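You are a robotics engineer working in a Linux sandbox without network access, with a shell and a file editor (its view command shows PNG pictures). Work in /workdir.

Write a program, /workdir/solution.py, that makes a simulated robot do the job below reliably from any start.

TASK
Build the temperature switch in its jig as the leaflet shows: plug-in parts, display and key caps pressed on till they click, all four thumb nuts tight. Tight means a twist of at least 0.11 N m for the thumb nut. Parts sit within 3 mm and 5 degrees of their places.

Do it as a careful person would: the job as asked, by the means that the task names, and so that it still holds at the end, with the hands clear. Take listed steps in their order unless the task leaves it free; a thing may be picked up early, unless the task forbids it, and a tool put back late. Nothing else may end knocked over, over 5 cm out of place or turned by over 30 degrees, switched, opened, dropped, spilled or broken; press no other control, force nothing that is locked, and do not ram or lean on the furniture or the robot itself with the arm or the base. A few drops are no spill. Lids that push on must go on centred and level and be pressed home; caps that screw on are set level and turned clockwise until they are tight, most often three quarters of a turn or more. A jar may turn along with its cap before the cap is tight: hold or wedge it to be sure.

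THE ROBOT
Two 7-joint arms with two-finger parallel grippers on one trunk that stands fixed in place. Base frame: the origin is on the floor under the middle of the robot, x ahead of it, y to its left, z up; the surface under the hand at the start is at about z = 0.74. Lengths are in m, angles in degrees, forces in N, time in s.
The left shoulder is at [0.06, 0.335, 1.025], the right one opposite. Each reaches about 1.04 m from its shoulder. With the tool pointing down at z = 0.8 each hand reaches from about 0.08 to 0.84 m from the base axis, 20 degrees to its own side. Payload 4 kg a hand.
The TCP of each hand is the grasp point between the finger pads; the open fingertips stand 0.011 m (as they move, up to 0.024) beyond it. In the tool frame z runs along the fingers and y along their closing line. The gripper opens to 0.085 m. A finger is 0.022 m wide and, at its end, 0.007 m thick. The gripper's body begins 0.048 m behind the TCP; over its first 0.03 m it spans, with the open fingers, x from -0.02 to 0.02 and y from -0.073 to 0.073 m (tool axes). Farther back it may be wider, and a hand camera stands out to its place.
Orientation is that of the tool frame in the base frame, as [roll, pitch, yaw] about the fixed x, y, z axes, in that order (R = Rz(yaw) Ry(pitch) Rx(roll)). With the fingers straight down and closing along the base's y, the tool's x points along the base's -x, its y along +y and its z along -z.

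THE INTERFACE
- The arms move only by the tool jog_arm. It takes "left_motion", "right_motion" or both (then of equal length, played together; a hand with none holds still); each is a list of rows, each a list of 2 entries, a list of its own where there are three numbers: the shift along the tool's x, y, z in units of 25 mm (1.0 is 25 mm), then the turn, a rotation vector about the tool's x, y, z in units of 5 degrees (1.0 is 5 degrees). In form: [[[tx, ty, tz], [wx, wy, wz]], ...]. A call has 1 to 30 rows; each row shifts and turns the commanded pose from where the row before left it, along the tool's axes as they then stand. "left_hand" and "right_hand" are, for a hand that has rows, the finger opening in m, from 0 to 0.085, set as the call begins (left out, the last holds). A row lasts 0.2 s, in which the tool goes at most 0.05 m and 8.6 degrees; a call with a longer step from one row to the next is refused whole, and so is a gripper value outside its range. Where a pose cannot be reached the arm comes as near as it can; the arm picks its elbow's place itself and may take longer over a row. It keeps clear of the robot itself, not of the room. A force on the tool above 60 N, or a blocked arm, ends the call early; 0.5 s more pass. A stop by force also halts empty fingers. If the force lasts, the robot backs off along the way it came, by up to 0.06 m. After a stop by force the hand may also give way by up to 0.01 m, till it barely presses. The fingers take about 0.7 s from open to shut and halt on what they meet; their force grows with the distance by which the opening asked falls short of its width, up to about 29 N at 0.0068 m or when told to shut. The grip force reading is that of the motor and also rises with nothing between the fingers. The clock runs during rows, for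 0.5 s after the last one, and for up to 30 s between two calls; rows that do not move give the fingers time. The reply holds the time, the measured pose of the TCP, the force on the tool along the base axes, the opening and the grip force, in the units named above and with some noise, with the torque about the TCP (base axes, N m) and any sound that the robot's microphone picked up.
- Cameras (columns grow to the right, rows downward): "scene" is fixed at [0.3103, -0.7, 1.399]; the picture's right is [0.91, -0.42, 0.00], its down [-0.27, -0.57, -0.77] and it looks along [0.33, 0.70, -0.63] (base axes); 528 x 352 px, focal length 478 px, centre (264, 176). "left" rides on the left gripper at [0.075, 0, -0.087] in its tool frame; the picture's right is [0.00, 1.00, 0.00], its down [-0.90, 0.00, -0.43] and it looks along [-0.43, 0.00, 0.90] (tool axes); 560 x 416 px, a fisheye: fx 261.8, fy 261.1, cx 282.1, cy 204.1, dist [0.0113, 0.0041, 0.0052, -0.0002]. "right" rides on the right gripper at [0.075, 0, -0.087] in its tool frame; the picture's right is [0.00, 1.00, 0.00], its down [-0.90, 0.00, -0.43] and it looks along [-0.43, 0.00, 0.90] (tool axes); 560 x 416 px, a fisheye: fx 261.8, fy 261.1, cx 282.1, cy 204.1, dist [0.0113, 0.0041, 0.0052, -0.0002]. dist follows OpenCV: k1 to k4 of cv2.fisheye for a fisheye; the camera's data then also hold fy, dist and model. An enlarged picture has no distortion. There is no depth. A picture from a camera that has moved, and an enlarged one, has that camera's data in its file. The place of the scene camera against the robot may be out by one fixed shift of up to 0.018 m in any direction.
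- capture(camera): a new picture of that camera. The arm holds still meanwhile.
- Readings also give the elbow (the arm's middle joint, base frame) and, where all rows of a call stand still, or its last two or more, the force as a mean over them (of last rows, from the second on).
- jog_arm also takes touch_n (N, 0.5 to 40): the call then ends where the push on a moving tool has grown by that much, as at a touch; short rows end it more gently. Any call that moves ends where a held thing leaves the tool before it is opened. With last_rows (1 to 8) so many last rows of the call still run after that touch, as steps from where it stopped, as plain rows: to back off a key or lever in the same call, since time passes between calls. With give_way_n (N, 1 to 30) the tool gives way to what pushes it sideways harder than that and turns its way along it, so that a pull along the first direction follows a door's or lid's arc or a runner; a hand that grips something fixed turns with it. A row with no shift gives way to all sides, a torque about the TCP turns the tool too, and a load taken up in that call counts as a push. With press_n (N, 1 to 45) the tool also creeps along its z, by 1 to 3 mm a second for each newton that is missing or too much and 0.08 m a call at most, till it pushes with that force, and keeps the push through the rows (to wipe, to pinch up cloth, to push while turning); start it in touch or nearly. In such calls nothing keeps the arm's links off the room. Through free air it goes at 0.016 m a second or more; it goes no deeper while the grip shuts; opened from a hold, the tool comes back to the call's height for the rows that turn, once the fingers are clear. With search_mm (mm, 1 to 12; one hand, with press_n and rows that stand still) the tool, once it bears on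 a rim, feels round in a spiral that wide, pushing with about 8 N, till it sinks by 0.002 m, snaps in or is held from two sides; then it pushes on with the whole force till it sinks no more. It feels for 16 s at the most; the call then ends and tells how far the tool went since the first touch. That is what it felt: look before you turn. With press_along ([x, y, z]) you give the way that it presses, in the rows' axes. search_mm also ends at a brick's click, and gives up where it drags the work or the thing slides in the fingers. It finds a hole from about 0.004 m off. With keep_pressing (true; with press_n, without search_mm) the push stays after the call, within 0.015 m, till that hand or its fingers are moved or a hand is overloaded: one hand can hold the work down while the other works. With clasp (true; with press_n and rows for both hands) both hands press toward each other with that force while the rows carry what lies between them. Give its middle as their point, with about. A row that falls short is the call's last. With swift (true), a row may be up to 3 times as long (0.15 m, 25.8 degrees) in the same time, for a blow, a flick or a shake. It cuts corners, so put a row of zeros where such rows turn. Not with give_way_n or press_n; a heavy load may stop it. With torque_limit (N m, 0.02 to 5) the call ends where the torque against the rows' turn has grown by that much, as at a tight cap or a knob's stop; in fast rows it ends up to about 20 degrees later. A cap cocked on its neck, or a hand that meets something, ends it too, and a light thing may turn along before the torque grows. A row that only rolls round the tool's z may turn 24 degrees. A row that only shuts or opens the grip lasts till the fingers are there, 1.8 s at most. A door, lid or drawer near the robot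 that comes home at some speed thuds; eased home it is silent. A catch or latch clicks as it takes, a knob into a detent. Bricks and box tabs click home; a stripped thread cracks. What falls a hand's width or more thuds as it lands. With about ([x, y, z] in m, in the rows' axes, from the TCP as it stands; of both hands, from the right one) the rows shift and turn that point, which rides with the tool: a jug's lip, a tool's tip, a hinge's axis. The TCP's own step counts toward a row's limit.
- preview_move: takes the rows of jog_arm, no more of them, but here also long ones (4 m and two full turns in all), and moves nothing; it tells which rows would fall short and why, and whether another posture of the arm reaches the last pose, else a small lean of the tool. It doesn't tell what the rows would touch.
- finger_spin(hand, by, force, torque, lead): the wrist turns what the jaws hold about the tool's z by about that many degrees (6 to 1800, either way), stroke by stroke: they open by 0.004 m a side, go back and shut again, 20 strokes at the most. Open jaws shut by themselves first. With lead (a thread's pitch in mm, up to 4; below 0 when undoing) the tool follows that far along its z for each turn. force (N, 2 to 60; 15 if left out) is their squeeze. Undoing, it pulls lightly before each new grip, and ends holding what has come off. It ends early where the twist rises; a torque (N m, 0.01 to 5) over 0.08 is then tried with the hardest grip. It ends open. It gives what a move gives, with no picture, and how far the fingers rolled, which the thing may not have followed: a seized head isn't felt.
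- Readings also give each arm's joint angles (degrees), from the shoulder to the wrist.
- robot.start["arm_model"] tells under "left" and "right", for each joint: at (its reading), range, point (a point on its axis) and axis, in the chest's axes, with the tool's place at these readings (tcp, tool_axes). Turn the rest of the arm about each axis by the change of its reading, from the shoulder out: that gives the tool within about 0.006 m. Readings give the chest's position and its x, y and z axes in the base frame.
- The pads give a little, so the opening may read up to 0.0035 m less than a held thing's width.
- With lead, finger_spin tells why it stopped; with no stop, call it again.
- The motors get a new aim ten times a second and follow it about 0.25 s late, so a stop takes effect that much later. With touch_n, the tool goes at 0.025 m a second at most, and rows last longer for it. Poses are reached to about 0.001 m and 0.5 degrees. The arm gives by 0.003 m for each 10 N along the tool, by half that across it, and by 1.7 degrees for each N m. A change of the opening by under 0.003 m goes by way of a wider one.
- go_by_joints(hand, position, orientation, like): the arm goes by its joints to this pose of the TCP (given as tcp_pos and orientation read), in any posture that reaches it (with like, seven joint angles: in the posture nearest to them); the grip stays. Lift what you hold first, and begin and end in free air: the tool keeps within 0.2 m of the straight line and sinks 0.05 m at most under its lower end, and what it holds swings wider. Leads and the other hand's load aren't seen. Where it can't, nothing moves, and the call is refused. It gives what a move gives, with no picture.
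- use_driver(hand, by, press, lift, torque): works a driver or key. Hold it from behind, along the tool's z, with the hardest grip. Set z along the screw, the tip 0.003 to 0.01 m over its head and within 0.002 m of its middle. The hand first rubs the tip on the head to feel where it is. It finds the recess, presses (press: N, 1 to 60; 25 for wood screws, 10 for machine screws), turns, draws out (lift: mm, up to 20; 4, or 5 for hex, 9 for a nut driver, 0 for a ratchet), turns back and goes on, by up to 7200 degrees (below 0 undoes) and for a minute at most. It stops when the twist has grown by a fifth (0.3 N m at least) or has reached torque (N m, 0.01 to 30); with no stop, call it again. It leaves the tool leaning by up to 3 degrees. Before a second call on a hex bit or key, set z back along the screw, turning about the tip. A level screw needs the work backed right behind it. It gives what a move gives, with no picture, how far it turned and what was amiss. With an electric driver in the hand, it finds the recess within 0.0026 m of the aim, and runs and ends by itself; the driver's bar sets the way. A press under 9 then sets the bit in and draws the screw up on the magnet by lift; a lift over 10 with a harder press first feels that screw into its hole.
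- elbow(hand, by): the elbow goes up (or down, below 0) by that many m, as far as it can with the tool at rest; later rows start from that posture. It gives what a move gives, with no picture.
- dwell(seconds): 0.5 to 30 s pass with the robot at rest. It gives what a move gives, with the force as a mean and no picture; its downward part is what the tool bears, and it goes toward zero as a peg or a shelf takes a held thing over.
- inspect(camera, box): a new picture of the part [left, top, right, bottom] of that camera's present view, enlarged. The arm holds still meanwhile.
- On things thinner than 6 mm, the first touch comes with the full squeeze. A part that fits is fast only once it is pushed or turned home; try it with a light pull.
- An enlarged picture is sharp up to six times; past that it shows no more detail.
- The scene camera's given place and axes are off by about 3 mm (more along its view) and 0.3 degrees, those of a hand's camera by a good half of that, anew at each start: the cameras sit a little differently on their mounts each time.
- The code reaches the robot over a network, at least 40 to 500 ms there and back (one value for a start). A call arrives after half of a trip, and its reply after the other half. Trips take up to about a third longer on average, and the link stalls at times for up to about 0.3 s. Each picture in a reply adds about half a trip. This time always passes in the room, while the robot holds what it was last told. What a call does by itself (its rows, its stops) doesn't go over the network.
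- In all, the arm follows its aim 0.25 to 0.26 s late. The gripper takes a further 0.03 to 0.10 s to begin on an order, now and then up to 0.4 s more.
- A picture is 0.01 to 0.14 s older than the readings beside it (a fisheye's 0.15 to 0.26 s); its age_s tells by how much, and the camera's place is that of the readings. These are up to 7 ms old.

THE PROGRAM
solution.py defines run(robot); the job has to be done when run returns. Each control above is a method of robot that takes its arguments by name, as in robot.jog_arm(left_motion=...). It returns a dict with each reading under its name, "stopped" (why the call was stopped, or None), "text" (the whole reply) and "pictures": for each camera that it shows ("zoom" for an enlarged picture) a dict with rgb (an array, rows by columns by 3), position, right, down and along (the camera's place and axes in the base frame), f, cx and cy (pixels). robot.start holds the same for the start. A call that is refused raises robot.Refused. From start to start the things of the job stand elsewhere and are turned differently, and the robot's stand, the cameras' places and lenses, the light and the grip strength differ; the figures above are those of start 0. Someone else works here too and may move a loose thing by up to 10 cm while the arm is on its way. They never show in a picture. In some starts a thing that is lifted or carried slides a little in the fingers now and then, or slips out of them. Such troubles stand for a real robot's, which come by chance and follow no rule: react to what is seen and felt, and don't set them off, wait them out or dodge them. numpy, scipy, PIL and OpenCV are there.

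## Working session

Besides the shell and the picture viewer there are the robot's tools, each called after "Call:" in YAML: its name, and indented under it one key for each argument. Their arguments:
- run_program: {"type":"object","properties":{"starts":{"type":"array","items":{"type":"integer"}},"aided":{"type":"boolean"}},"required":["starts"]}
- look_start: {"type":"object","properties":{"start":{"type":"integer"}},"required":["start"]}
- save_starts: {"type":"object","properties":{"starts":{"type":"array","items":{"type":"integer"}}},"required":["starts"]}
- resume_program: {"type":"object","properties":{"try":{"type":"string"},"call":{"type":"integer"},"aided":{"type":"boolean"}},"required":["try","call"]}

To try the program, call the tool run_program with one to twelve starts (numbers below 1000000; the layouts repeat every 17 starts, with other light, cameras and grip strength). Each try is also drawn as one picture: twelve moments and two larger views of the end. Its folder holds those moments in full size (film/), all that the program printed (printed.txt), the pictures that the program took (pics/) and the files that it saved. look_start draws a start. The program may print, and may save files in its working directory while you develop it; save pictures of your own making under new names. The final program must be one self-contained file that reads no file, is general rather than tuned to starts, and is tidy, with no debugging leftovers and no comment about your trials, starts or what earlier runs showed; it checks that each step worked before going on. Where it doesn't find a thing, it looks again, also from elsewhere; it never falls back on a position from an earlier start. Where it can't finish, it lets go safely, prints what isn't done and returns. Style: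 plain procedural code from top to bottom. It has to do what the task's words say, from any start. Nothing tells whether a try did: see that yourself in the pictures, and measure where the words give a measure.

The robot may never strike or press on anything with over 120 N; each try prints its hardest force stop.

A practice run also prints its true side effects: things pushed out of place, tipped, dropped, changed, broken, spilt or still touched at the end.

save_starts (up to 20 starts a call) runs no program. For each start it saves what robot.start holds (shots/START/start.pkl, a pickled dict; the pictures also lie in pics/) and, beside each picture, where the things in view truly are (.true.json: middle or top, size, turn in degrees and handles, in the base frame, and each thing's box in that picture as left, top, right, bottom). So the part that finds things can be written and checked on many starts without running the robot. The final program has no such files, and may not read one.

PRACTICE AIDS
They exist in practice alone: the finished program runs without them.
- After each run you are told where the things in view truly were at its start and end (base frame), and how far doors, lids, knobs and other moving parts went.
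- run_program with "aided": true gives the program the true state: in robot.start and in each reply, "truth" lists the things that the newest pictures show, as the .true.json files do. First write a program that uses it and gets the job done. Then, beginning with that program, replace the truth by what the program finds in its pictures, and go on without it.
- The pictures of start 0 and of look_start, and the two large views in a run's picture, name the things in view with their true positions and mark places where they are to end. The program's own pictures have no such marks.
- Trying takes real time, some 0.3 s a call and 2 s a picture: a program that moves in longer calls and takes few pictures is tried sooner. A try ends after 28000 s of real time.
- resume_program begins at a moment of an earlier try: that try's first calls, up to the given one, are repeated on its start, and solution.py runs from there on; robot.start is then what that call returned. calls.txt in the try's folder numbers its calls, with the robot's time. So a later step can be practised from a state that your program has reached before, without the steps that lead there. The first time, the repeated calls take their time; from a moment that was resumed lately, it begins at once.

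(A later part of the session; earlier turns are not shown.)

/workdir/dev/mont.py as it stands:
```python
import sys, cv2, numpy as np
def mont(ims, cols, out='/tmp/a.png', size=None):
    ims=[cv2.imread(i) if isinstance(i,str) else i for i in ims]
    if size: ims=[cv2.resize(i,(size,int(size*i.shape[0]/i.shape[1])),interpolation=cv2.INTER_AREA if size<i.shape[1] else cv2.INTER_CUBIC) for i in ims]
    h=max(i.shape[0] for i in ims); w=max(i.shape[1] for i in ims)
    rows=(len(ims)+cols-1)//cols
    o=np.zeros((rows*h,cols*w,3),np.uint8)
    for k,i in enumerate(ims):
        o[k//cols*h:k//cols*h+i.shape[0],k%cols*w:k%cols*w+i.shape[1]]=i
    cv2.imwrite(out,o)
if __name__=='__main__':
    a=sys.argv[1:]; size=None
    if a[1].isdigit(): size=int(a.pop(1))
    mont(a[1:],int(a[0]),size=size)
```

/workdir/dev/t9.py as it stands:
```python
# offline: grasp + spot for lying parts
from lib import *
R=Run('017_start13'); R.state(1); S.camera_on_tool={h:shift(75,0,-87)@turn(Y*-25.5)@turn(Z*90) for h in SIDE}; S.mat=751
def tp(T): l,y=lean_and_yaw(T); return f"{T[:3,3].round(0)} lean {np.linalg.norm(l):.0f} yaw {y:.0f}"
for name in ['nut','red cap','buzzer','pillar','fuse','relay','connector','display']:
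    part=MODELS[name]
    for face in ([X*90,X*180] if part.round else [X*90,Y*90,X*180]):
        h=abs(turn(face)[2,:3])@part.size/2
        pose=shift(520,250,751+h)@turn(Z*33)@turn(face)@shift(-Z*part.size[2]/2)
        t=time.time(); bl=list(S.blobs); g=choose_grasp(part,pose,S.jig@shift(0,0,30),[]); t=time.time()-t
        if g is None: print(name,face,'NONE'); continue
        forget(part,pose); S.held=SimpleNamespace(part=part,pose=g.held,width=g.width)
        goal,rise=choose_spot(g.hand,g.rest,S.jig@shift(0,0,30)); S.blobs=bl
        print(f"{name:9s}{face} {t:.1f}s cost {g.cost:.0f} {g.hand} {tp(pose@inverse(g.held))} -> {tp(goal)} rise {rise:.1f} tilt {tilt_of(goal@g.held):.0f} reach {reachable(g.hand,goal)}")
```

```bash
cd /workdir; cat src/e_*.py src/f_*.py
```

```text
# ---------------------------------------------------------------- finding the parts

FIRST_LOOKS, OTHER_LOOKS = ((-10, -70), (85, 35)), ((-45, 80), (95, -85))


def nearer_hand(place):
    return min(SIDE, key=lambda hand: np.linalg.norm(place - shoulder(hand)) - 50 * (hand == S.working))


def close_views(hand, place, radius, wishes=FIRST_LOOKS):
    """Close pictures of a place from different sides. A wish tells how far the place lies ahead of the camera and beside it."""
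    take_turn(hand)
    side, views, last = SIDE[hand], [], np.array([1e3, 1e3])
    offsets = np.array(list(product(range(-60, 200, 10), range(-130, 200, 10))))
    poses = np.array([pointing_down([place[0] - beside, place[1] + side * (75 - ahead), S.mat + 112], 90 * side) for ahead, beside in offsets])
    barred = ~reachable(hand, poses) | (map_at(S.wall_distance, poses[:, :3, 3]) < 86)
    for wish in wishes:
        cost = (np.linalg.norm(offsets - wish, axis=1) + 2 * np.maximum(0, offsets[:, 0] - 100)
                + 3 * np.maximum(0, 110 - np.linalg.norm(offsets - last, axis=1)) + 1e3 * barred)
        last = offsets[np.argmin(cost)]
        travel(hand, poses[np.argmin(cost)], width=85, rest=4)
        views.append(look(hand, place, radius))
    return views


def tilt_of(pose):
    return angle_between(Z, pose[:3, 2])


def levelled(part, views, pose):
    """A part that stands nearly upright on a known level stands exactly so."""
    if part.reversible and tilt_of(pose) > 90:
        pose = nudge(part, pose, np.array([0, 0, 0, 180, 0, 0]))
    if tilt_of(pose) > (2 if part.large else 6):
        return pose
    pose = fit(part, views, placed(pose[:3, 3], turn(swing(pose[:3, 2], Z)) @ pose), LEVEL, (0.8, 0.4, 0.3))
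    for level in (S.mat, S.mat - MAT_THICKNESS):
        if abs(pose[2, 3] - level) < 2:
            pose = fit(part, views, shift(Z * (level - pose[2, 3])) @ pose, FLAT, (0.8, 0.4, 0.3))
    return pose


def askew(part, pose):
    """Poses round this one, for a part that leans on something."""
    angles = np.array([0, -1, 1, -2, 2]) * (5 if part.large else 13)
    middle = middle_of(part, pose)
    return [shift(middle + Z * rise) @ turn([a, b, c]) @ shift(-middle) @ pose
            for a, b, c, rise in product(angles, angles, angles[:3] / 2, (0, -4, 4))]


def identify(names, views, place, levels):
    """The part and pose that explain the pictures best, with the share of its edges that they show."""
    results = []
    for name in names:
        part = MODELS[name]
        for lying in (False,) if part.large else (False, True):
            guesses = resting_poses(part, place, np.add.outer(levels, part.raised).ravel(), lying)
            best = best_fit(part, views, guesses, 30 if part.large else 14)
            for _ in range(2):
                if 0.3 < best[1] < 0.62:
                    best = max(best, best_fit(part, views, askew(part, best[2]), 8), key=lambda result: result[0])
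            results.append((best[0] + 4 * (tilt_of(best[2]) < 10), best[1], name, best[2]))
    return max(results, key=lambda result: result[0])[1:]


def is_built(part, pose):
    return any(np.linalg.norm(middle_of(other, place) - middle_of(part, pose)) < 6 for other, place in S.built if other.large == part.large)


def examine(name, place):
    """Looks closely at a place. Gives the pose and pictures of a loose part of this kind that lies there, or None."""
    part, hand = MODELS[name], nearer_hand(place)
    levels = np.unique(map_at(ground_heights(), place + (35 if part.large else 18) * np.array([X, -X, Y, -Y])))
    levels = np.linspace(levels[0], levels[-1], 2 * len(levels) - 1)
    if on_jig(place, 5):
        levels, place = np.arange(S.mat, S.jig[2, 3] + STUD_TOP + 2, 3), np.array([*place[:2], min(place[2], S.jig[2, 3] + STUD_TOP)])
    else:
        place = np.array([*place[:2], min(place[2], S.mat + 20)])
    radius = part.size.max() / 2 + 22
    rivals = [other for other, rival in MODELS.items() if rival.colour == part.colour and rival.large == part.large]
    views = close_views(hand, place, radius)
    share, found, pose = identify(rivals, views, place, levels)
    if share > 0.3 and (share < 0.55 or found == name and 30 < tilt_of(pose) < 150):
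        views += close_views(hand, place, radius, OTHER_LOOKS)
        share, found, pose = identify(rivals, views, place, levels)
    if found != name or share < (0.56 if on_jig(pose[:3, 3]) else 0.47) or is_built(part, pose):
        return None
    return SimpleNamespace(name=name, pose=levelled(part, views, pose), views=views)


def candidates(name, near, any_colour):
    part = MODELS[name]
    blobs = [blob for blob in S.blobs if abs(np.log(blob.area / part.area)) < (0.7 if part.large else 1.4)
             and (blob.colour == part.colour or any_colour and blob.colour != 'wood') and not on_jig(blob.place, -4)]
    return sorted(blobs, key=lambda blob: max(abs(np.log(blob.area / part.area)), 0.3) + (blob.colour != part.colour)
                  - 2 * min(likeness(part, blob), 0.7) + np.linalg.norm(blob.place - near) / 3000)


def change_on_assembly():
    """The place on the assembly that looks most changed since it was last checked, if any does."""
    corner, level = S.jig[:3, 3] - [85, 85, 0], Z * (max([pose[2, 3] for _, pose in S.built] + [S.jig[2, 3]]) - S.jig[2, 3] + 6)
    changes = []
    for before, now in zip(S.assembly_views, close_views(S.assembly_views[0].hand, S.jig[:3, 3] + 20 * Z, 80)):
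        (old, old_inside), (new, new_inside) = (from_above(view, corner + level, (170, 170), 1) for view in (before, now))
        change = new - old - np.median(new - old, axis=(0, 1))
        changes.append(cv2.GaussianBlur(np.minimum(np.linalg.norm(change, axis=2), 0.5) * old_inside * new_inside, (0, 0), 4))
    change = np.sqrt(changes[0] * changes[1])
    return corner + level + [*np.unravel_index(np.argmax(change), change.shape), 0] if change.max() > 0.1 else None


def find(name, near, hint=None):
    """Where a loose part of this kind lies. Tries the hint, then the chart, then charts the table again from other places."""
    for again, offset in enumerate(((0, 0), (0, 0), (-50, 60), (40, -50))):
        if again:
            chart(overview(offset))
        elif hint is not None:
            thing = examine(name, hint)
            if thing:
                return thing
            continue
        for blob in candidates(name, near, again == 3)[:8 if S.chart_is_new else 2]:
            thing = examine(name, blob.place)
            if thing:
                return thing
        place = change_on_assembly() if again and S.assembly_views else None
        thing = None if place is None else examine(name, place)
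        if thing:
            return thing
    return None


def feel_height(hand, surface):
    """Touches a level surface with the shut fingers, which tells its height better than the pictures do."""
    goal = pointing_down(surface[:3, 3] + Z * tip_length(0), 90 * SIDE[hand])
    travel(hand, shift(Z * 7) @ goal, width=0, step=25, rest=2)
    move(hand, shift(-Z * 7) @ goal, step=1, touch_n=3)
    return tool(hand)[2, 3] - tip_length(0)


def set_up():
    """Charts the table, finds the jig and uses it to correct the places of both hands' cameras."""
    table = overview()
    chart(table)
    jig = find('jig', np.array([600, 0, S.mat]))
    if jig is None:
        return False
    views, place = list(jig.views), jig.pose[:3, 3] + 15 * Z
    for hand in sorted(SIDE, key=lambda h: h != S.working):
        side = SIDE[hand]
        if hand != views[0].hand:
            views += close_views(hand, place, 85)
        for yaw, lean, seen_at in ((140, 12, (40, -40 * side, 105)), (180, -27, (70, 0, 130)), (255, 0, (65, 0, 100))):
            pose = shift(place) @ turn(X * lean * side) @ pointing_down(0 * Z, yaw * side) @ shift(-np.array(seen_at))
            travel(hand, drawn_in(hand, pose), rest=4)
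            views.append(look(hand, place, 85))
    upright = placed(jig.pose[:3, 3], turn(swing(jig.pose[:3, 2], Z)) @ jig.pose)
    upright[2, 3] = feel_height(S.working, upright)
    S.jig = S.hosts['studs'] = fit(MODELS['jig'], views, upright, FLAT, (5, 4, 3, 2, 1.2, 0.8, 0.5, 0.4, 0.3), calibrate=True)
    S.mat = S.jig[2, 3] - BASE_OVER_MAT
    chart(table)
    S.assembly_views = close_views(S.working, S.jig[:3, 3] + 20 * Z, 80)
    return True


# ---------------------------------------------------------------- choosing grasps

def hand_points(width):
    """Points on the fingers, the gripper's body, the wrist and the camera, in the tool frame."""
    points = []
    for depth in (0, 5, 11, 18, 26, 35, 47, 60, 72, 84, 96):
        thick, half = np.interp(depth, [0, 18, 35, 60], [7, 8.5, 16, 32]), np.interp(depth, [35, 47], [11, 20])
        points += [(x, side * (width / 2 + y), tip_length(width) - depth)
                   for x, y, side in product(np.linspace(-half, half, 8), (0, thick / 2, thick), (1, -1))]
    points += [(45 * np.cos(a), 50 * np.sin(a), z) for a, z in product(np.arange(20) * np.pi / 10, range(-80, -320, -20))]
    points += product((50, 75, 102), range(-22, 23, 11), (-68, -85, -105, -125))
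    points += product((-45, -62), range(-26, 27, 13), (-75, -90, -105, -125))
    return np.array(points + list(product((-20, 20), (-30, -10, 10, 30), (-48,))))


def obstacle_maps(in_detail=False):
    """Heights that the hand must stay over, and wider ones that it should. Unless in detail, the assembly is one block."""
    heights = obstacle_heights()
    if not in_detail:
        heights = painted(heights, carry(S.jig, corners_of(MODELS['cover'])), S.jig[2, 3] + STUD_TOP)
    return heights + 0.5, cv2.dilate(heights, disc(3)), np.maximum(cv2.dilate(heights, disc(8)), (S.wall_distance < 15) * (S.mat + 130))


def crowding(poses, width, maps):
    points = np.einsum('nij,pj->npi', poses[:, :3, :3], hand_points(width)) + poses[:, None, :3, 3]
    return sum(weight * np.clip(map_at(heights, points) - points[..., 2], 0, 1).sum(1) for weight, heights in zip((12, 0.4, 0.06), maps))


def strain(hand, poses, hang=35):
    """How near the arm comes to its limits at these poses and over them."""
    high = np.array([above(pose, hang) for pose in poses])
    reach, _, roll = posture(hand, high)
    return (1e3 * ~(reachable(hand, poses) & reachable(hand, high))
            + np.maximum(0, reach - 695) / 6 + abs(roll) / 100 + np.maximum(0, abs(roll) - 120) / 8)


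def upright_grip(part):
    """The two poses that a part may have in the tool frame when it is fitted."""
    held = DOWN @ shift(-Z * (part.tips + tip_length(part.size[1])))
    return [held, held @ turn(Z * 180)]


def fitting_strain(hand, part, place):
    """The strain of fitting the part at its place, for each of its two upright grips."""
    return strain(hand, np.array([place @ inverse(held) for held in upright_grip(part)]), part.tips + tip_length(part.size[1]) - 3)


def direct_grasps(part, pose, place, maps):
    """Grasps from straight above from which the same hand can fit the part."""
    if tilt_of(pose) > 3:
        return []
    spins = np.arange(0, 360, 15) if part.round else (0, 180) if part.either_way else (0,)
    options = [(pose @ turn(Z * spin), k, held) for spin in spins for k, held in enumerate(upright_grip(part))]
    poses = np.array([spun @ inverse(held) for spun, _, held in options])
    gap = part.size[1] + 8
    crowded, grasps = crowding(poses, gap, maps), []
    for hand in SIDE:
        at_place = fitting_strain(hand, part, place)
        costs = crowded + strain(hand, poses, part.tips + tip_length(part.size[1]) - 3) + 3 * (hand != S.working)
        grasps += [SimpleNamespace(cost=cost + at_place[k], hand=hand, pose=spun, held=held, width=part.size[1], gap=gap, rest=None)
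                   for cost, (spun, k, held) in zip(costs, options)]
    return grasps


def grip_frames(part, pose):
    """Frames in the part with Y along a line that the fingers can close on and Z as nearly up as its faces allow."""
    up = pose[2, :3]
    if part.round and abs(up[2]) < 0.7:
        closings, up = [unit(np.cross(up, Z)) * sign for sign in (1, -1)], unit(up * [1, 1, 0])
    else:
        up = np.eye(3)[np.argmax(abs(up))] * np.sign(up[np.argmax(abs(up))])
        closings = [turn(Z * spin)[:3, 1] for spin in range(0, 360, 15)] if part.round else [*np.eye(3), *-np.eye(3)]
    frames = []
    for closing in closings:
        if abs(closing @ up) < 0.1 and extent(part, closing) < 70:
            frames.append(np.eye(4))
            frames[-1][:3, :3] = np.column_stack([np.cross(closing, up), closing, up])
    return frames


def extent(part, direction):
    if part.round:
        return part.size[0] * np.hypot(*direction[:2]) + part.size[2] * abs(direction[2])
    return abs(direction) @ part.size


def ways_to_rest(part, pose, frame):
    """Orientations in which a part gripped in this frame can be let go, each with a cost for how far from upright it ends.
    A part that is tipped over nearly all the way falls the rest of it."""
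    topples = np.degrees(np.arctan2(extent(part, frame[:3, 2]), extent(part, frame[:3, 0])))
    rests = []
    for tip_over in (0,) if part.large or tilt_of(pose) < 45 else (0, 90, -90, 80, -80, 70, -70):
        short = (90 - abs(tip_over)) % 90
        upright = (turn(Y * 90 * np.sign(tip_over)) @ inverse(frame))[2, 2]
        if short < 0.62 * topples:
            rests.append((turn(Y * tip_over) @ inverse(frame), 150 * (1 - (abs(upright) if part.reversible else upright)) + 12 * short / topples))
    return rests


def fetching_grasps(part, pose, maps):
    """Leaning grasps that bring a part nearer, stand it up or take it out of a tight spot, to be set down again."""
    options, middle = [], Z * part.size[2] / 2
    for frame in grip_frames(part, pose):
        length, width, height = (extent(part, axis) for axis in frame[:3, :3].T)
        along, up = np.arange(0.5 - length / 2, length / 2), np.arange(0.5 - height / 2, height / 2)
        contact = np.array(list(product(along, [0], up))) if not part.round else carry(inverse(frame), np.outer(
            np.arange(0.5, part.size[2]), Z) - middle)
        in_base = pose @ shift(middle) @ frame
        floor = in_base[2, 3] - extent(part, pose[2, :3]) / 2
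        rests, profile = ways_to_rest(part, pose, frame), hand_points(width) * [1, 0, 1]
        ups = np.array([rest[2, :3] for rest, _ in rests])
        feet = np.array([extent(part, up) / 2 for up in ups])
        rolls = (0, -8, 8, -14, 14, -20, 20, -25, 25) if height > 30 else (0,)
        pitches = (0, -8, 8, -16, 16) + (() if part.large else (-24, 24, -32, 32, -40, 40, -45, 45, -50, 50))
        for pitch, roll, aside in product(pitches, rolls, (0,) if part.large else (0, -3, 3, -6, 6, -9, 9, -12, 12)):
            gap = min(85, width + 9 + 0.6 * abs(roll))
            tips = turn(Y * pitch) @ turn(X * roll) @ DOWN @ shift(X * aside)
            corners = np.array([(11 * i, (gap / 2 + 7) * j, 0) for i, j in SQUARE])
            spare = carry(in_base @ tips, corners)[:, 2].min() - (floor + 1.3 if height > 3 else floor - 2.5)
            deepest = min(spare / -(in_base @ tips)[2, 2], 7 if height < 30 else 0)
            for depth in (deepest, deepest - 3):
                grip = tips @ shift(Z * depth)
                on_pad = carry(inverse(grip), contact)
                hold = np.sum((abs(on_pad[:, 0]) < 10.5) & (on_pad[:, 2] < -0.3)) ** (1 if part.round else 0.5)
                if hold < 2.5:
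                    continue
                in_part = frame @ grip @ shift(-Z * tip_length(width))
                drops = np.maximum(0, 1 - (carry(in_part, profile) @ ups.T).min(0) - feet)
                for (rest, cost), drop in zip(rests, drops):
                    if drop < 5 or height < 3:
                        cost += 45 + 3 * max(0, 7 - hold) + 0.6 * max(0, 13 - hold) + 2.5 * drop + abs(pitch) / 8 + abs(roll) / 3 + abs(aside) / 4
                        options.append(SimpleNamespace(cost=cost, pose=pose, held=inverse(shift(middle) @ in_part), width=width, gap=gap, rest=rest))
    grasps = []
    for gap, hand in product({option.gap for option in options}, SIDE):
        group = [option for option in options if option.gap == gap]
        poses = np.array([pose @ inverse(option.held) for option in group])
        costs = np.array([option.cost for option in group]) + strain(hand, poses) + 3 * (hand != S.working)
        best = np.argsort(costs)[:1500]
        for k, cost in zip(best, costs[best] + crowding(poses[best], gap, maps)):
            grasps.append(SimpleNamespace(**{**vars(group[k]), 'hand': hand, 'cost': cost}))
    return grasps


def choose_grasp(part, pose, place, failed):
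    """The best grasp that is unlike those that have failed, or None."""
    forget(part, pose)
    maps = obstacle_maps(on_jig(middle_of(part, pose), 5))
    remember(part, pose)
    grasps = direct_grasps(part, pose, place, maps)
    if failed or min([grasp.cost for grasp in grasps], default=1e3) > 45:
        grasps += fetching_grasps(part, pose, maps)
    for grasp in grasps:
        reach = grasp.pose @ inverse(grasp.held)
        grasp.cost += 30 * sum(abs(reach - other)[:3, :3].max() < 0.2 and abs(reach - other).max() < 6 for other in failed)
    return min([grasp for grasp in grasps if grasp.cost < 1e3], key=lambda grasp: grasp.cost, default=None)


def choose_spot(hand, rest, place):
    """A free spot and a turn at which to set the held part down so that it can be fitted from there."""
    part, maps = S.held.part, obstacle_maps()
    ground = ground_heights()
    flat = (cv2.dilate(maps[0], disc(2)) < ground + 1) & (cv2.erode(ground, disc(2)) == ground) & (S.wall_distance > 40)
    room = cv2.distanceTransform(flat.astype(np.uint8), cv2.DIST_L2, 5)
    spots = np.array(list(product(range(400, 760, 20), range(-340, 360, 20), [0])), float)
    spots[:, 2] = map_at(ground, spots)
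    spots = spots[map_at(room, spots) > 20]
    lift = Z * extent(part, rest[2, :3]) / 2
    turned = [turn(Z * yaw) @ shift(lift) @ rest @ shift(-Z * part.size[2] / 2) for yaw in range(0, 360, 15)]
    poses = np.array([shift(spot) @ pose for spot in spots for pose in turned])
    grid = np.array(list(product(np.linspace(-0.5, 0.5, 7), (-0.5, 0, 0.5), (0.5,)))) * part.size
    free = map_at(room, np.einsum('nij,pj->npi', poses[:, :3, :3], grid) + poses[:, None, :3, 3]).min(1)
    costs = (np.maximum(0, 32 - free) + 1e3 * (free < 4) + 8 * (poses[:, 2, 3] < S.mat - 1 + turned[0][2, 3])
             + np.linalg.norm(poses[:, :2, 3] - place[:2, 3], axis=1) / 40)
    if not part.round and rest[2, 2] > 0.9:
        costs += 4 * (1 - poses[:, :3, 0] @ place[:3, 0])
    fitters = [other for other in SIDE if fitting_strain(other, part, place).min() < 1e3]
    costs += np.min([np.maximum(0, np.linalg.norm(poses[:, :3, 3] - shoulder(other), axis=1) - 700) + 3 * (other != hand)
                     for other in fitters or SIDE], axis=0)
    tools = poses @ inverse(S.held.pose)
    costs += strain(hand, tools)
    best = np.argsort(costs)[:1500]
    points = hand_points(S.held.width + 8)
    rise = max(0, 0.8 - (carry(tools[0], points)[:, 2].min() - spots[0, 2]))
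    tools = shift(Z * rise) @ tools[best]
    return tools[np.argmin(costs[best] + crowding(tools, S.held.width + 8, maps))], rise
```

```bash
cd /workdir; cat src/g_*.py; cat dev/hook.py dev/build.py dev/show.sh dev/lib.py
```

```text
# ---------------------------------------------------------------- handling the parts

NUT_TORQUE, NUT_PITCH = 0.15, 0.7


def back_off(hand):
    clear = S.aim[hand] @ shift(-Z * 12)
    move(hand, clear, above(clear), step=20, rest=0)


def let_go(hand, by):
    jog(hand, [STILL] * 2, opening(hand) + by)
    S.held = None
    back_off(hand)


def holding(hand):
    return S.held is not None and opening(hand) > S.held.width - 4


def pick_up(thing, grasp):
    """Checks from just over the part that it is still there, then grips it. Tells whether it is held."""
    part, hand = MODELS[thing.name], grasp.hand
    take_turn(hand)
    goal = grasp.pose @ inverse(grasp.held)
    standoff = shift(-Z * (24 if part.size[2] < 30 else 34))
    if not travel(hand, goal @ standoff, width=grasp.gap, rest=3):
        return False
    view = look(hand, middle_of(part, grasp.pose), part.size.max() / 2 + 12)
    pose = fit(part, thing.views + [view], grasp.pose, (1, 1, 0.3, 0, 0, 0 if part.round else 2), (0.8, 0.4, 0.3))
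    if share_seen(part, [view], fit(part, [view], pose, (0.5, 0.5, 0.5, 0, 0, 0.5), (1.2, 0.8, 0.4))) < 0.4:
        return False
    goal = pose @ inverse(grasp.held)
    move(hand, goal, step=5, touch_n=4)
    if (inverse(tool(hand)) @ goal)[2, 3] > (2.5 if grasp.rest is None else 4):
        return False
    settle(hand, goal, 0.9)
    relative = inverse(tool(hand)) @ pose
    jog(hand, [STILL] * 3, 0)
    if not -3.6 < opening(hand) - grasp.width < 1.5 + max(0, grasp.gap - grasp.width - 9):
        jog(hand, [STILL] * 2, max(grasp.gap, opening(hand) + 6))
        return False
    centred = shift(Y * -middle_of(part, relative)[1]) @ placed(relative[:3, 3], grasp.held)
    S.held = SimpleNamespace(part=part, pose=centred, width=grasp.width)
    forget(part, pose)
    if part.size[2] < 3 and S.mat + 3 < pose[2, 3] and not on_jig(pose[:3, 3]):
        S.left_behind.append(carry(pose, corners_of(part) * [1, 1, 0]))
    S.chart_is_new = False
    return move(hand, shift(Z * 6) @ S.aim[hand], step=6, rest=0) and holding(hand)


def measure_in_hand(hand):
    """Updates the held part's pose in the hand from a picture, and tells whether the picture shows it.

    One picture tells no depth, so a small shift is taken as one across the fingers and a large one as a slide along them."""
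    part, now = S.held.part, tool(hand)
    pose = now @ S.held.pose
    views = [look(hand, middle_of(part, pose), part.size.max() / 2 + 14)]
    found = fit(part, views, pose, (1, 0.2, 0.2, 1, 1, 0.5) if part.large else (1, 0.1, 0, 0, 0.3, 0), (1.5, 0.8, 0.4, 0.3))
    far = np.linalg.norm(middle_of(part, found) - middle_of(part, pose)) > 1.5
    if far or share_seen(part, views, found) < 0.55:
        rolls = (0, -12, 12, -24, 24) if part.size[2] > 30 else (0,)
        guesses = [nudge(part, pose, np.array([0, 0, -sunk, roll, pitch, 0]))
                   for sunk, roll, pitch in product(range(-4, 14), rolls, (0, -2, 2, -5, 5, -9, 9, -15, 15, -25, 25))]
        loose = (3, 2, 9, 20, 20, 2) if part.large else (0.3, 0.1, 9, 0, 5, 0)
        slid = max([fit(part, views, guess, loose) for _, guess in search(part, views, guesses, 3 if part.large else 0.5)[:6]],
                   key=lambda option: share_seen(part, views, option))
        if share_seen(part, views, slid) > share_seen(part, views, found) + (-0.1 if far else 0.1):
            found = slid
    seen = share_seen(part, views, found) > 0.4
    if seen:
        S.held.pose = inverse(now) @ found
    return seen


def set_down(hand, rest, place):
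    """Sets the held part down on a free spot, resting as asked. Gives the place where it left the hand."""
    part = S.held.part
    if part.large and holding(hand) and travel(hand, drawn_in(hand, above(S.aim[hand], hang_of(S.aim[hand]))), rest=3):
        measure_in_hand(hand)
    if holding(hand):
        goal, rise = choose_spot(hand, rest, place)
        if travel(hand, shift(Z * 14) @ goal) and holding(hand):
            move(hand, shift(-Z * (0 if rise else 6)) @ goal, step=2, touch_n=2)
    pose = tool(hand) @ S.held.pose
    remember(part, pose)
    let_go(hand, 8)
    return middle_of(part, pose)


def insert(hand, step, place):
    """Lowers the held part into its place and presses it home. Tells whether it was heard or felt to go in."""
    part = S.held.part

    def height():
        return (tool(hand) @ S.held.pose)[2, 3] - place[2, 3]

    def goal(lift):
        return shift(Z * lift) @ place @ inverse(S.held.pose)

    def home():
        return S.clicked if step.clicks else holding(hand) and height() < step.rests + (0.2 if step.rests else 1)

    S.clicked = False
    if not travel(hand, goal(step.entry + 14), rest=3):
        return False
    for _ in range(3):
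        if not holding(hand) or not measure_in_hand(hand):
            return False
        tips = carry(inverse(S.held.pose), [(x, 0, tip_length(S.held.width)) for x in (-11, 11)])
        if tips[:, 2].min() < part.tips - 1.2 or not reachable(hand, goal(step.entry)):
            return False
        if move(hand, goal(step.entry + 2), step=4, rest=2, touch_n=4):
            settle(hand, goal(step.entry + 2), 0.3)
            move(hand, goal(-3), step=2 if step.entry < 10 else 3.5, touch_n=4)
        if holding(hand) and step.clicks and not home() and height() < step.entry - 2:
            jog(hand, [STILL] * 5, press_n=18)
        if holding(hand) and not home():
            searched = not jog(hand, [STILL] * 4, press_n=18 if step.clicks else 9, search_mm=3)
            if step.rests and searched and holding(hand) and 'held from two sides' in S.reply['stopped'] and height() < step.entry:
                return True
        if home() or not holding(hand):
            return home()
        move(hand, placed(tool(hand)[:3, 3] + Z * (step.entry + 14 - height()), goal(0)), step=5, rest=3)
    return False


def tighten(hand, place):
    """Spins the nut at this place down its stud. Tells whether the twist rose to a tight one."""
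    nut = MODELS['nut']
    around = place[:3, 3] + Z * (nut.tips + 2 + tip_length(nut.size[0]))
    if S.held is None:
        take_turn(hand)
        if not travel(hand, pointing_down(around + Z * 10, 90 * SIDE[hand]), width=nut.size[0] + 8):
            return False
    for _ in range(5):
        if S.held is None:
            move(hand, pointing_down(around, lean_and_yaw(tool(hand))[1]), step=4, rest=2, touch_n=4)
        else:
            jog(hand, [STILL] * 3, press_n=4)
        S.reply = S.robot.finger_spin(hand=hand, by=1080, force=20, torque=NUT_TORQUE, lead=NUT_PITCH)
        S.aim[hand], S.held, stopped = tool(hand), None, S.reply['stopped']
        if stopped:
            break
    back_off(hand)
    return 'torque asked' in str(stopped)


def place_of(step):
    return S.hosts[step.host] @ step.offset


def shifted(part, views, pose):
    """The pose of a part that stands within a millimetre or so of this one."""
    starts = [pose] + [pose @ shift(0.7 * i, 0.7 * j, 0) for i, j in SQUARE]
    fits = [fit(part, views, start, (0.7, 0.7, 0, 0, 0, 0 if part.round else 0.5), (1, 0.7, 0.4, 0.3)) for start in starts]
    return max(fits, key=lambda option: share_seen(part, views, option))


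def check_assembly(hand, step):
    """Measures the assembly anew, since the base and the boards have play. Tells whether the part is seen in its place."""
    part, views = MODELS[step.name], close_views(hand, S.jig[:3, 3] + 20 * Z, 80)
    S.hosts['studs'] = shifted(MODELS['studs'], views, S.jig)
    board = [other for other in LEAFLET[:len(S.built) + 1] if 'board' in other.name][-1]
    S.hosts[board.name] = shifted(MODELS[board.name], views, place_of(board))
    seen = share_seen(part, views, shifted(part, views, place_of(step))) > 0.45
    if not seen:
        closer = close_views(hand, middle_of(part, place_of(step)), part.size.max() / 2 + 15, OTHER_LOOKS)
        seen = max(share_seen(part, [view], shifted(part, [view], place_of(step))) for view in closer) > 0.45
    if seen:
        S.built.append((part, place_of(step)))
        S.assembly_views = views
    return seen


def lies_in_place(step, pose):
    error = inverse(place_of(step)) @ pose
    return np.linalg.norm(error[:2, 3]) < 2 and error[2, 3] < step.rests + 1.8 and tilt_of(error) < 6


def do_step(step):
    """Finds the part, brings it into reach and upright if need be, fits it and checks it. Tells whether it sits."""
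    part, hint, failed = MODELS[step.name], None, []
    S.clicked = False
    for _ in range(14):
        place = place_of(step)
        thing = find(step.name, place[:3, 3], hint)
        if thing is None:
            return False
        hint, hand = middle_of(part, thing.pose), S.working
        if not lies_in_place(step, thing.pose) or step.clicks and not S.clicked:
            grasp = choose_grasp(part, thing.pose, place, failed)
            if grasp is None:
                return False
            hand = grasp.hand
            if not pick_up(thing, grasp):
                failed.append(grasp.pose @ inverse(grasp.held))
                if S.held is None:
                    back_off(hand)
                else:
                    let_go(hand, 6)
                continue
            if grasp.rest is not None or not insert(hand, step, place):
                hint = set_down(hand, np.eye(4) if grasp.rest is None else grasp.rest, place)
                continue
            hint = middle_of(part, place)
            if step.name != 'nut':
                let_go(hand, 5)
        if (step.name != 'nut' or tighten(hand, place)) and check_assembly(hand, step):
            return True
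    return False


def start(robot):
    S.robot, S.reply, S.aim, S.working, S.held, S.clicked = robot, robot.start, {}, 'right', None, False
    S.aim = {hand: tool(hand) for hand in SIDE}
    S.camera_on_tool = {hand: inverse(tool(hand)) @ stated_camera(robot.start['pictures'][hand]) for hand in SIDE}
    S.mount, S.cast = {hand: np.eye(4) for hand in SIDE}, {hand: np.zeros(2) for hand in SIDE}
    S.mat, S.wall_distance = 740 + MAT_THICKNESS, np.full(MAP_SHAPE, 1e3, np.float32)
    S.jig, S.hosts, S.built, S.blobs, S.left_behind, S.assembly_views = None, {}, [], [], [], []
    take_turn('left')


def build(to_do):
    """Strikes each step from the list as it is done. In the end each nut is tried again, as the others may have eased it."""
    while to_do and do_step(to_do[0]):
        to_do.pop(0)
    if not to_do:
        to_do += [step for step in LEAFLET if step.name == 'nut' and not tighten(S.working, place_of(step))]


def run(robot):
    to_do = list(LEAFLET)
    start(robot)
    try:
        if set_up():
            build(to_do)
    except robot.Refused as refusal:
        print('A call was refused:', refusal)
    if S.held is not None:
        set_down(S.working, np.eye(4), S.jig)
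    park(S.working)
    print('Not done: ' + ', '.join(step.name for step in to_do) if to_do else 'The temperature switch is built.')


# ======== dev hook
import pickle as _pk, sys as _sys, traceback as _tb, time as _time
np.set_printoptions(precision=2, suppress=True, linewidth=220)
_LOG = open('log.txt', 'w', buffering=1); _CALLS = []
def _say(*a): print(*a, file=_LOG)
def _pp(T):
    if T is None: return 'None'
    return f"{T[:3,3].round(2)} tilt {angle_between(Z,T[:3,2]):.1f} yaw {np.degrees(np.arctan2(T[1,0],T[0,0])):.1f}"
def _tp(T):
    l, y = lean_and_yaw(T); return f"{T[:3,3].round(2)} lean {l[:2].round(1)} yaw {y:.1f}"
class _Proxy:
    def __init__(self, r): self.r = r; self.start = r.start; self.Refused = r.Refused; self.n = _N0; self.truth = []
    def __getattr__(self, name):
        def f(**k):
            rep = getattr(self.r, name)(**k); self.n += 1
            keep = {a: b for a, b in rep.items() if a not in ('pictures', 'text')}
            if name == 'inspect': keep['pic'] = {a: b for a, b in rep['pictures']['zoom'].items() if a != 'rgb'}; self.truth = rep.get('truth', [])
            _CALLS.append((self.n, name, k, keep))
            if name != 'inspect':
                h = k.get('hand') or ('left' if 'left_motion' in k else 'right'); rows = len(k.get(h + '_motion', []))
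                opt = {a: (round(b * 1000, 1) if a.endswith('_hand') else b) for a, b in k.items() if not a.endswith('motion') and a != 'hand'}
                T = shift(np.array(rep[h + '_tcp_pos']) * 1000); T[:3, :3] = Rotation.from_euler('xyz', rep[h + '_orientation'], degrees=True).as_matrix()
                extra = {a: b for a, b in rep.items() if not a.startswith(('left', 'right', 'chest', 'stopped')) and a not in ('text', 't', 'pictures', 'truth', 'stopped', 'arm_model')}
                _say(f"    #{self.n} t{rep['t']:.0f} {h[0]} r{rows} {opt or ''} {_tp(T)} F{rep[h+'_ft_force']} w{rep[h+'_opening']*1000:.1f} j{rep[h+'_joint angles'][5:]}", extra or '', (rep['stopped'] or '').replace('the force on the tool changed by as much as was asked', 'TOUCH').split('; the commanded')[0])
            else: _say(f"    #{self.n} look")
            return rep
        return f
def _wrap(name, show):
    g = globals()[name]
    def f(*a, **k):
        t = _time.process_time(); r = g(*a, **k)
        try: _say(f"  {name} [{_time.process_time()-t:.1f}s]", show(r, *a, **k))
        except Exception as e: _say('show failed', name, repr(e))
        return r
    globals()[name] = f
def _true(P):
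    T = [t for t in S.robot.truth if np.linalg.norm(np.array(t['centre']) * 1000 - P) < 14]
    return ' TRUE ' + str([(t['name'], (np.array(t['centre']) * 1000 - P).round(1).tolist(), t['yaw'], t.get('tilt')) for t in T]) if T else ''
_wrap('identify', lambda r, names, views, place, levels: f"{names} {len(views)}v at {place} -> {r[1]} {r[0]:.2f} {_pp(r[2])}")
_wrap('examine', lambda r, name, *a: f"{name} -> " + (f"{r.name} {_pp(r.pose)}" + _true(middle_of(MODELS[r.name], r.pose)) if r else 'NONE'))
_wrap('choose_grasp', lambda r, *a: f"{r.hand} cost {r.cost:.1f} {'direct' if r.rest is None else 'FETCH up ' + str(r.rest[2,:3])} gap {r.gap:.0f} {_tp(r.pose @ inverse(r.held))}" if r else 'NONE')
_wrap('choose_spot', lambda r, *a: f"{_tp(r[0])} rise {r[1]:.1f}")
_wrap('pick_up', lambda r, *a: f"{r} share {_AG[-1]} " + (_pp(S.held.pose) if S.held else ''))
_wrap('measure_in_hand', lambda r, h: f"{r} {_pp(S.held.pose)} agree {_AG[-1]}" + _true(middle_of(S.held.part, tool(h) @ S.held.pose)))
_wrap('insert', lambda r, h, st, place: f"{r} clicked {S.clicked} err {((tool(h) @ S.held.pose)[:3,3] - place[:3,3])}")
_wrap('tighten', lambda r, *a: r)
_wrap('chart', lambda r, v: ' '.join(sorted(f"{b.colour[:3]}{b.area:.0f}({b.place[0]:.0f},{b.place[1]:.0f})" for b in S.blobs if b.colour != 'wood')))
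_wrap('check_assembly', lambda r, h, st: f"{st.name} {r} share {max(_AG[-6:])} " + _true(middle_of(MODELS[st.name], place_of(st))) + ' | ' + ' | '.join(f'{k} {(inverse(S.jig) @ v)[:2,3]}' for k, v in S.hosts.items()))
_wrap('set_up', lambda r: f"{_pp(S.jig)} " + str({h: np.hstack([m[:3, 3], rotation_of(m)]).round(2).tolist() for h, m in S.mount.items()}))
_AG = []; _ag = agreement
def agreement(*a):
    r = _ag(*a); _AG.append(round(float(r[0] / r[1]), 2)); return r
_do = do_step
_SEEN = []; _cands = candidates
def candidates(*a): return [b for b in _cands(*a) if all(np.linalg.norm(b.place[:2] - p[:2]) > 13 for p in _SEEN)]
def _only_fetch(step):
    part, hint, failed = MODELS[step.name], None, []
    place = S.jig @ {'studs': np.eye(4), 'power board': LEAFLET[0].offset, 'display board': LEAFLET[9].offset}[step.host] @ step.offset
    for _ in range(6):
        thing = find(step.name, place[:3, 3], hint)
        if thing is None: break
        hint = middle_of(part, thing.pose); grasp = choose_grasp(part, thing.pose, place, failed)
        if grasp is None or grasp.rest is None: _SEEN.append(hint); return True
        if not pick_up(thing, grasp):
            failed.append(grasp.pose @ inverse(grasp.held))
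            back_off(grasp.hand) if S.held is None else let_go(grasp.hand, 6)
        else: hint = set_down(grasp.hand, grasp.rest, place)
    _say('END gave up False'); return True
def do_step(step):
    i = [k for k, s in enumerate(LEAFLET) if s is step][0]
    _say(f"STEP {i} {step.name} call {S.robot.n} t {S.reply['t']}")
    names = {id(m): n for n, m in MODELS.items()}
    state = {k: v for k, v in vars(S).items() if k not in ('robot', 'reply')}; state['built'] = [(names[id(p)], T) for p, T in S.built]
    state['blobs'] = [SimpleNamespace(**{**vars(b), 'view': None}) for b in S.blobs]
    state['assembly_views'] = [SimpleNamespace(**{**vars(v), 'tones': v.tones.astype(np.float16)}) for v in S.assembly_views]; state['wall_distance'] = S.wall_distance.astype(np.float16)
    import gzip
    _pk.dump((S.robot.n, state), gzip.open(f'state{i}.pkl.gz', 'wb', 1))
    if i >= _STOP: return False
    r = (_only_fetch if _FETCH else _do)(step); _say(f"END {i} {step.name} {r}"); return r
_run = run
if _FETCH: tighten = lambda *a: True; place_of = lambda s: None
def run(robot):
    robot = _Proxy(robot)
    try:
        if _RESUME:
            import gzip
            n, state = _pk.load(gzip.open(f'/workdir/runs/{_RESUME[0]}/state{_RESUME[1]}.pkl.gz')); vars(S).update(state)
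            S.built = [(MODELS[a], T) for a, T in S.built]; S.wall_distance = S.wall_distance.astype(np.float32)
            for v in S.assembly_views: v.tones = v.tones.astype(np.float32)
            S.robot = robot; robot.n = n + 1; S.reply = robot.r.dwell(seconds=0.5)
            for step in LEAFLET[_RESUME[1]:]:
                if not do_step(step): print('failed', step.name); break
            park(S.working)
        else: _run(robot)
    except Exception:
        _say(_tb.format_exc()); print('EXC', _tb.format_exc().splitlines()[-1])
    _pk.dump(_CALLS, open('calls.pkl', 'wb'))
"""build.py [final | STOP [RUN STEP]]"""
import sys,glob
core=''.join(open(f).read() for f in sorted(glob.glob('/workdir/src/*.py')))
a=sys.argv[1:]; F='fetch' in a; a=[x for x in a if x!='fetch']
if a and a[0]=='final': out=core
else:
    out=core+f"\n_STOP={int(a[0]) if a else 99}; _N0=0; _FETCH={F}; _RESUME={(a[1],int(a[2])) if len(a)>2 else None}\n"+open('/workdir/dev/hook.py').read()
open('/workdir/solution.py','w').write(out); compile(out,'solution.py','exec'); print(len(core.splitlines()),'lines')
#!/bin/bash
# show.sh RUN [from-step [to-step]] : full log of steps; without steps only the summary lines
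f=$(ls -d /workdir/runs/$1/ /workdir/runs/$1*/ 2>/dev/null | awk "{print length, \$0}" | sort -n | cut -d" " -f2 | head -1)log.txt
if [ -z "$2" ]; then grep -E '^(STEP|END.*False|Trace)|^  (set_up|examine.*NONE|choose_grasp.*(FETCH|NONE)|pick_up.*False|measure_in_hand.*False|insert.*\] False|tighten|check_assembly.* False|chart)|Error' $f | cut -c1-${W:-130} | awk '/^STEP/{printf "%s[%s %s c%s t%d]", (p?" ":""), $2, $3, $(NF-2), $NF; p=1; next} {if(p)print ""; p=0; print} END{print ""}'
else awk -v a=$2 -v b=${3:-$2} '/^STEP/{on=($2>=a&&$2<=b)} on' $f | grep -v ' look$' | sed -E "s/\{'stopped in[^}]*touch[^}]*\}//; s/'stopped in row [^}]*(\}|'heard)/\1/; s/ j\[[^]]*\]//" | cut -c1-${W:-200}; fi
import sys,glob,pickle,json,os,time
sys.path.insert(0,'/workdir/dev')
exec(''.join(open(f).read() for f in sorted(glob.glob('/workdir/src/*.py'))))
from mont import mont
np.set_printoptions(precision=2,suppress=True,linewidth=200)
def reset():
    S.camera_on_tool={h:shift(75,0,-87)@turn(Y*-25.5)@turn(Z*90) for h in SIDE}; S.mount={h:np.eye(4) for h in SIDE}; S.cast={h:np.zeros(2) for h in SIDE}
reset()
def old_view(h,p):
    T=stated_camera(p)@inverse(S.camera_on_tool[h]); S.reply={h+'_tcp_pos':T[:3,3]/1000,h+'_orientation':Rotation.from_matrix(T[:3,:3]).as_euler('xyz',degrees=True)}
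    return view_of(h,p)
def load(run):
    D=pickle.load(open(glob.glob(f'/workdir/runs/{run}*/data.pkl')[0],'rb'))
    for d in D:
        d['hand']=d.get('hand',d.get('h')); d['v']=old_view(d['hand'],d['pic']); d['v'].rgb=d['pic']['rgb']
    return D
def rgb_of(v): return v.rgb if hasattr(v,'rgb') else np.clip(np.exp(v.tones)-12,0,255).astype(np.uint8)
def draw(v,items,s=1.0,crop=None):
    im=cv2.resize(np.ascontiguousarray(rgb_of(v)[...,::-1]),None,fx=s,fy=s,interpolation=cv2.INTER_CUBIC)
    for part,pose in items:
        m=match_edges(part,pose,v,0.4); uv=pixels(v,carry(pose,m.points)); q=m.clear*np.exp(-(m.error/max(.3,1.2/m.scale))**2)
        for (u,w),g in zip(uv,q): cv2.circle(im,(int(round((u+.5)*s-.5)),int(round((w+.5)*s-.5))),1,(255,255,0) if g>.4 else (255,0,255),-1)
    if crop:
        part,pose=items[0]; c=(pixels(v,middle_of(part,pose))*s).astype(int); im=cv2.getRectSubPix(im,(crop,crop),(float(c[0]),float(c[1])))
    return im
def face(v,pose,origin,ex,ey,half,px=0.05,grid=1):
    xs=np.arange(-half[0],half[0],px); ys=np.arange(half[1],-half[1],-px); A,B=np.meshgrid(xs,ys)
    uv=pixels(v,carry(pose,np.array(origin)+A[...,None]*ex+B[...,None]*ey)).astype(np.float32)
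    im=cv2.remap(rgb_of(v),uv[...,0],uv[...,1],cv2.INTER_CUBIC)[...,::-1].copy()
    for k in np.arange(-80,81,grid):
        u=int(round((k+half[0])/px)); w=int(round((half[1]-k)/px)); L=14 if k%(5*grid)==0 else 6
        cv2.line(im,(u,0),(u,L),(0,255,255),1); cv2.line(im,(0,w),(L,w),(0,255,255),1)
        if k%(5*grid)==0: cv2.putText(im,str(k),(u-6,28),0,0.4,(0,255,255)); cv2.putText(im,str(k),(16,w+4),0,0.4,(0,255,255))
    return im
def pp(T): 
    return f"{T[:3,3].round(2)} tilt {angle_between(Z,T[:3,2]):.1f} yaw {np.degrees(np.arctan2(T[1,0],T[0,0])):.1f}"
def pm(): return {h:np.hstack([m[:3,3],rotation_of(m)]).round(2).tolist() for h,m in S.mount.items()}
def pic(run,n,hand='left'):
    f=glob.glob(f'/workdir/runs/{run}*/pics/{n:03d}_zoom.json')[0]; j=json.load(open(f)); j['rgb']=cv2.imread(f[:-4]+'png')[...,::-1].copy()
    v=old_view(hand,j); v.rgb=j['rgb']; return v
import gzip
class Run:
    """Pictures and states of a run made with the hook."""
    def __init__(self,name):
        self.dir=min(glob.glob(f'/workdir/runs/{name}*'),key=len)
        self.calls=pickle.load(open(self.dir+'/calls.pkl','rb')) if os.path.exists(self.dir+'/calls.pkl') else []
        files=sorted(glob.glob(self.dir+'/pics/*_zoom.png'),key=lambda f:int(os.path.basename(f).split('_')[0])); ins=[c for c in self.calls if c[1]=='inspect']
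        self.pics={c[0]:(f,c) for f,c in zip(files[len(files)-len(ins):],ins)}
    def view(self,n):
        self.reply(n); f,c=self.pics[n]; j=dict(c[3]['pic']); j['rgb']=cv2.imread(f)[...,::-1].copy(); v=view_of(c[2]['camera'],j); v.rgb=j['rgb']; v.truth=c[3].get('truth',[]); return v
    def views(self,a,b): return [self.view(n) for n in self.pics if a<=n<=b]
    def reply(self,n): S.reply=[c[3] for c in self.calls if c[0]<=n and c[1]!='inspect'][-1]
    def state(self,i):
        n,state=pickle.load(gzip.open(f'{self.dir}/state{i}.pkl.gz')); vars(S).update(state)
        S.built=[(MODELS[a],T) for a,T in S.built]; S.wall_distance=S.wall_distance.astype(np.float32)
        for v in S.assembly_views: v.tones=v.tones.astype(np.float32)
```

```bash
cd /workdir/dev; timeout 300 python3 t9.py 2>&1 | tail -20; cd ..; python3 dev/build.py
```

```text
nut      [90.  0.  0.] 0.3s cost 54 left [525. 243. 778.] lean 8 yaw 123 -> [ 626. -104.  773.] lean 62 yaw -165 rise 0.0 tilt 20 reach True
nut      [180.   0.   0.] 1.4s cost 207 left [524. 246. 778.] lean 8 yaw 138 -> [ 623. -105.  773.] lean 62 yaw -165 rise 0.0 tilt 110 reach True
red cap  [90.  0.  0.] 0.2s cost 54 left [525. 242. 778.] lean 8 yaw 123 -> [ 624. -104.  774.] lean 62 yaw -165 rise 0.0 tilt 20 reach True
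red cap  [180.   0.   0.] 1.4s cost 206 left [527. 244. 778.] lean 8 yaw 138 -> [ 624. -104.  774.] lean 62 yaw -165 rise 0.0 tilt 110 reach True
buzzer   [90.  0.  0.] 0.3s cost 54 left [523. 245. 778.] lean 8 yaw 123 -> [ 584. -243.  773.] lean 62 yaw 75 rise 0.0 tilt 20 reach True
buzzer   [180.   0.   0.] 1.5s cost 203 left [526. 244. 778.] lean 8 yaw 138 -> [ 626. -104.  774.] lean 62 yaw -165 rise 0.0 tilt 110 reach True
pillar   [90.  0.  0.] 0.2s cost 55 left [525. 242. 778.] lean 16 yaw 123 -> [665. -80. 776.] lean 64 yaw 75 rise 0.0 tilt 10 reach True
pillar   [180.   0.   0.] 1.6s cost 45 left [520. 250. 782.] lean 0 yaw 138 -> [520. -80. 782.] lean 0 yaw 105 rise 0.0 tilt 180 reach True
fuse     [90.  0.  0.] 1.0s cost 51 left [526. 240. 778.] lean 16 yaw 123 -> [520. 216. 776.] lean 64 yaw 90 rise 0.0 tilt 10 reach True
fuse     [ 0. 90.  0.] 0.3s cost 69 left [533. 259. 778.] lean 40 yaw -147 -> [600. 304. 776.] lean 50 yaw 90 rise 0.0 tilt 0 reach True
fuse     [180.   0.   0.] 1.0s cost 201 left [525. 242. 781.] lean 24 yaw 123 -> [665. -81. 775.] lean 56 yaw 75 rise 0.0 tilt 100 reach True
relay    [90.  0.  0.] 1.1s cost 51 left [526. 240. 778.] lean 16 yaw 123 -> [ 604. -265.  775.] lean 64 yaw 75 rise 0.0 tilt 10 reach True
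relay    [ 0. 90.  0.] 1.1s cost 52 left [533. 259. 778.] lean 32 yaw -147 -> [665. -81. 775.] lean 58 yaw 75 rise 0.0 tilt 0 reach True
relay    [180.   0.   0.] 1.1s cost 201 left [525. 242. 781.] lean 24 yaw 123 -> [665. -81. 775.] lean 56 yaw 75 rise 0.0 tilt 100 reach True
connector[90.  0.  0.] 1.1s cost 51 left [526. 241. 779.] lean 24 yaw 123 -> [664. -85. 775.] lean 56 yaw 75 rise 0.0 tilt 10 reach True
connector[ 0. 90.  0.] 0.8s cost 55 left [525. 253. 778.] lean 8 yaw -147 -> [ 660. -243.  773.] lean 62 yaw 90 rise 0.0 tilt 20 reach True
connector[180.   0.   0.] 1.1s cost 202 left [525. 243. 779.] lean 24 yaw 123 -> [665. -83. 774.] lean 56 yaw 75 rise 0.0 tilt 100 reach True
display  [90.  0.  0.] 1.2s cost 51 left [524. 243. 777.] lean 8 yaw 123 -> [ 603. -270.  773.] lean 62 yaw 75 rise 0.0 tilt 20 reach True
display  [ 0. 90.  0.] 8.6s cost 50 left [523. 252. 797.] lean 8 yaw -147 -> [665. -80. 775.] lean 62 yaw 75 rise 0.0 tilt 20 reach True
display  [180.   0.   0.] 0.9s cost 199 left [528. 255. 779.] lean 24 yaw -147 -> [666. -79. 783.] lean 66 yaw 75 rise 0.0 tilt 90 reach True
1357 lines
```

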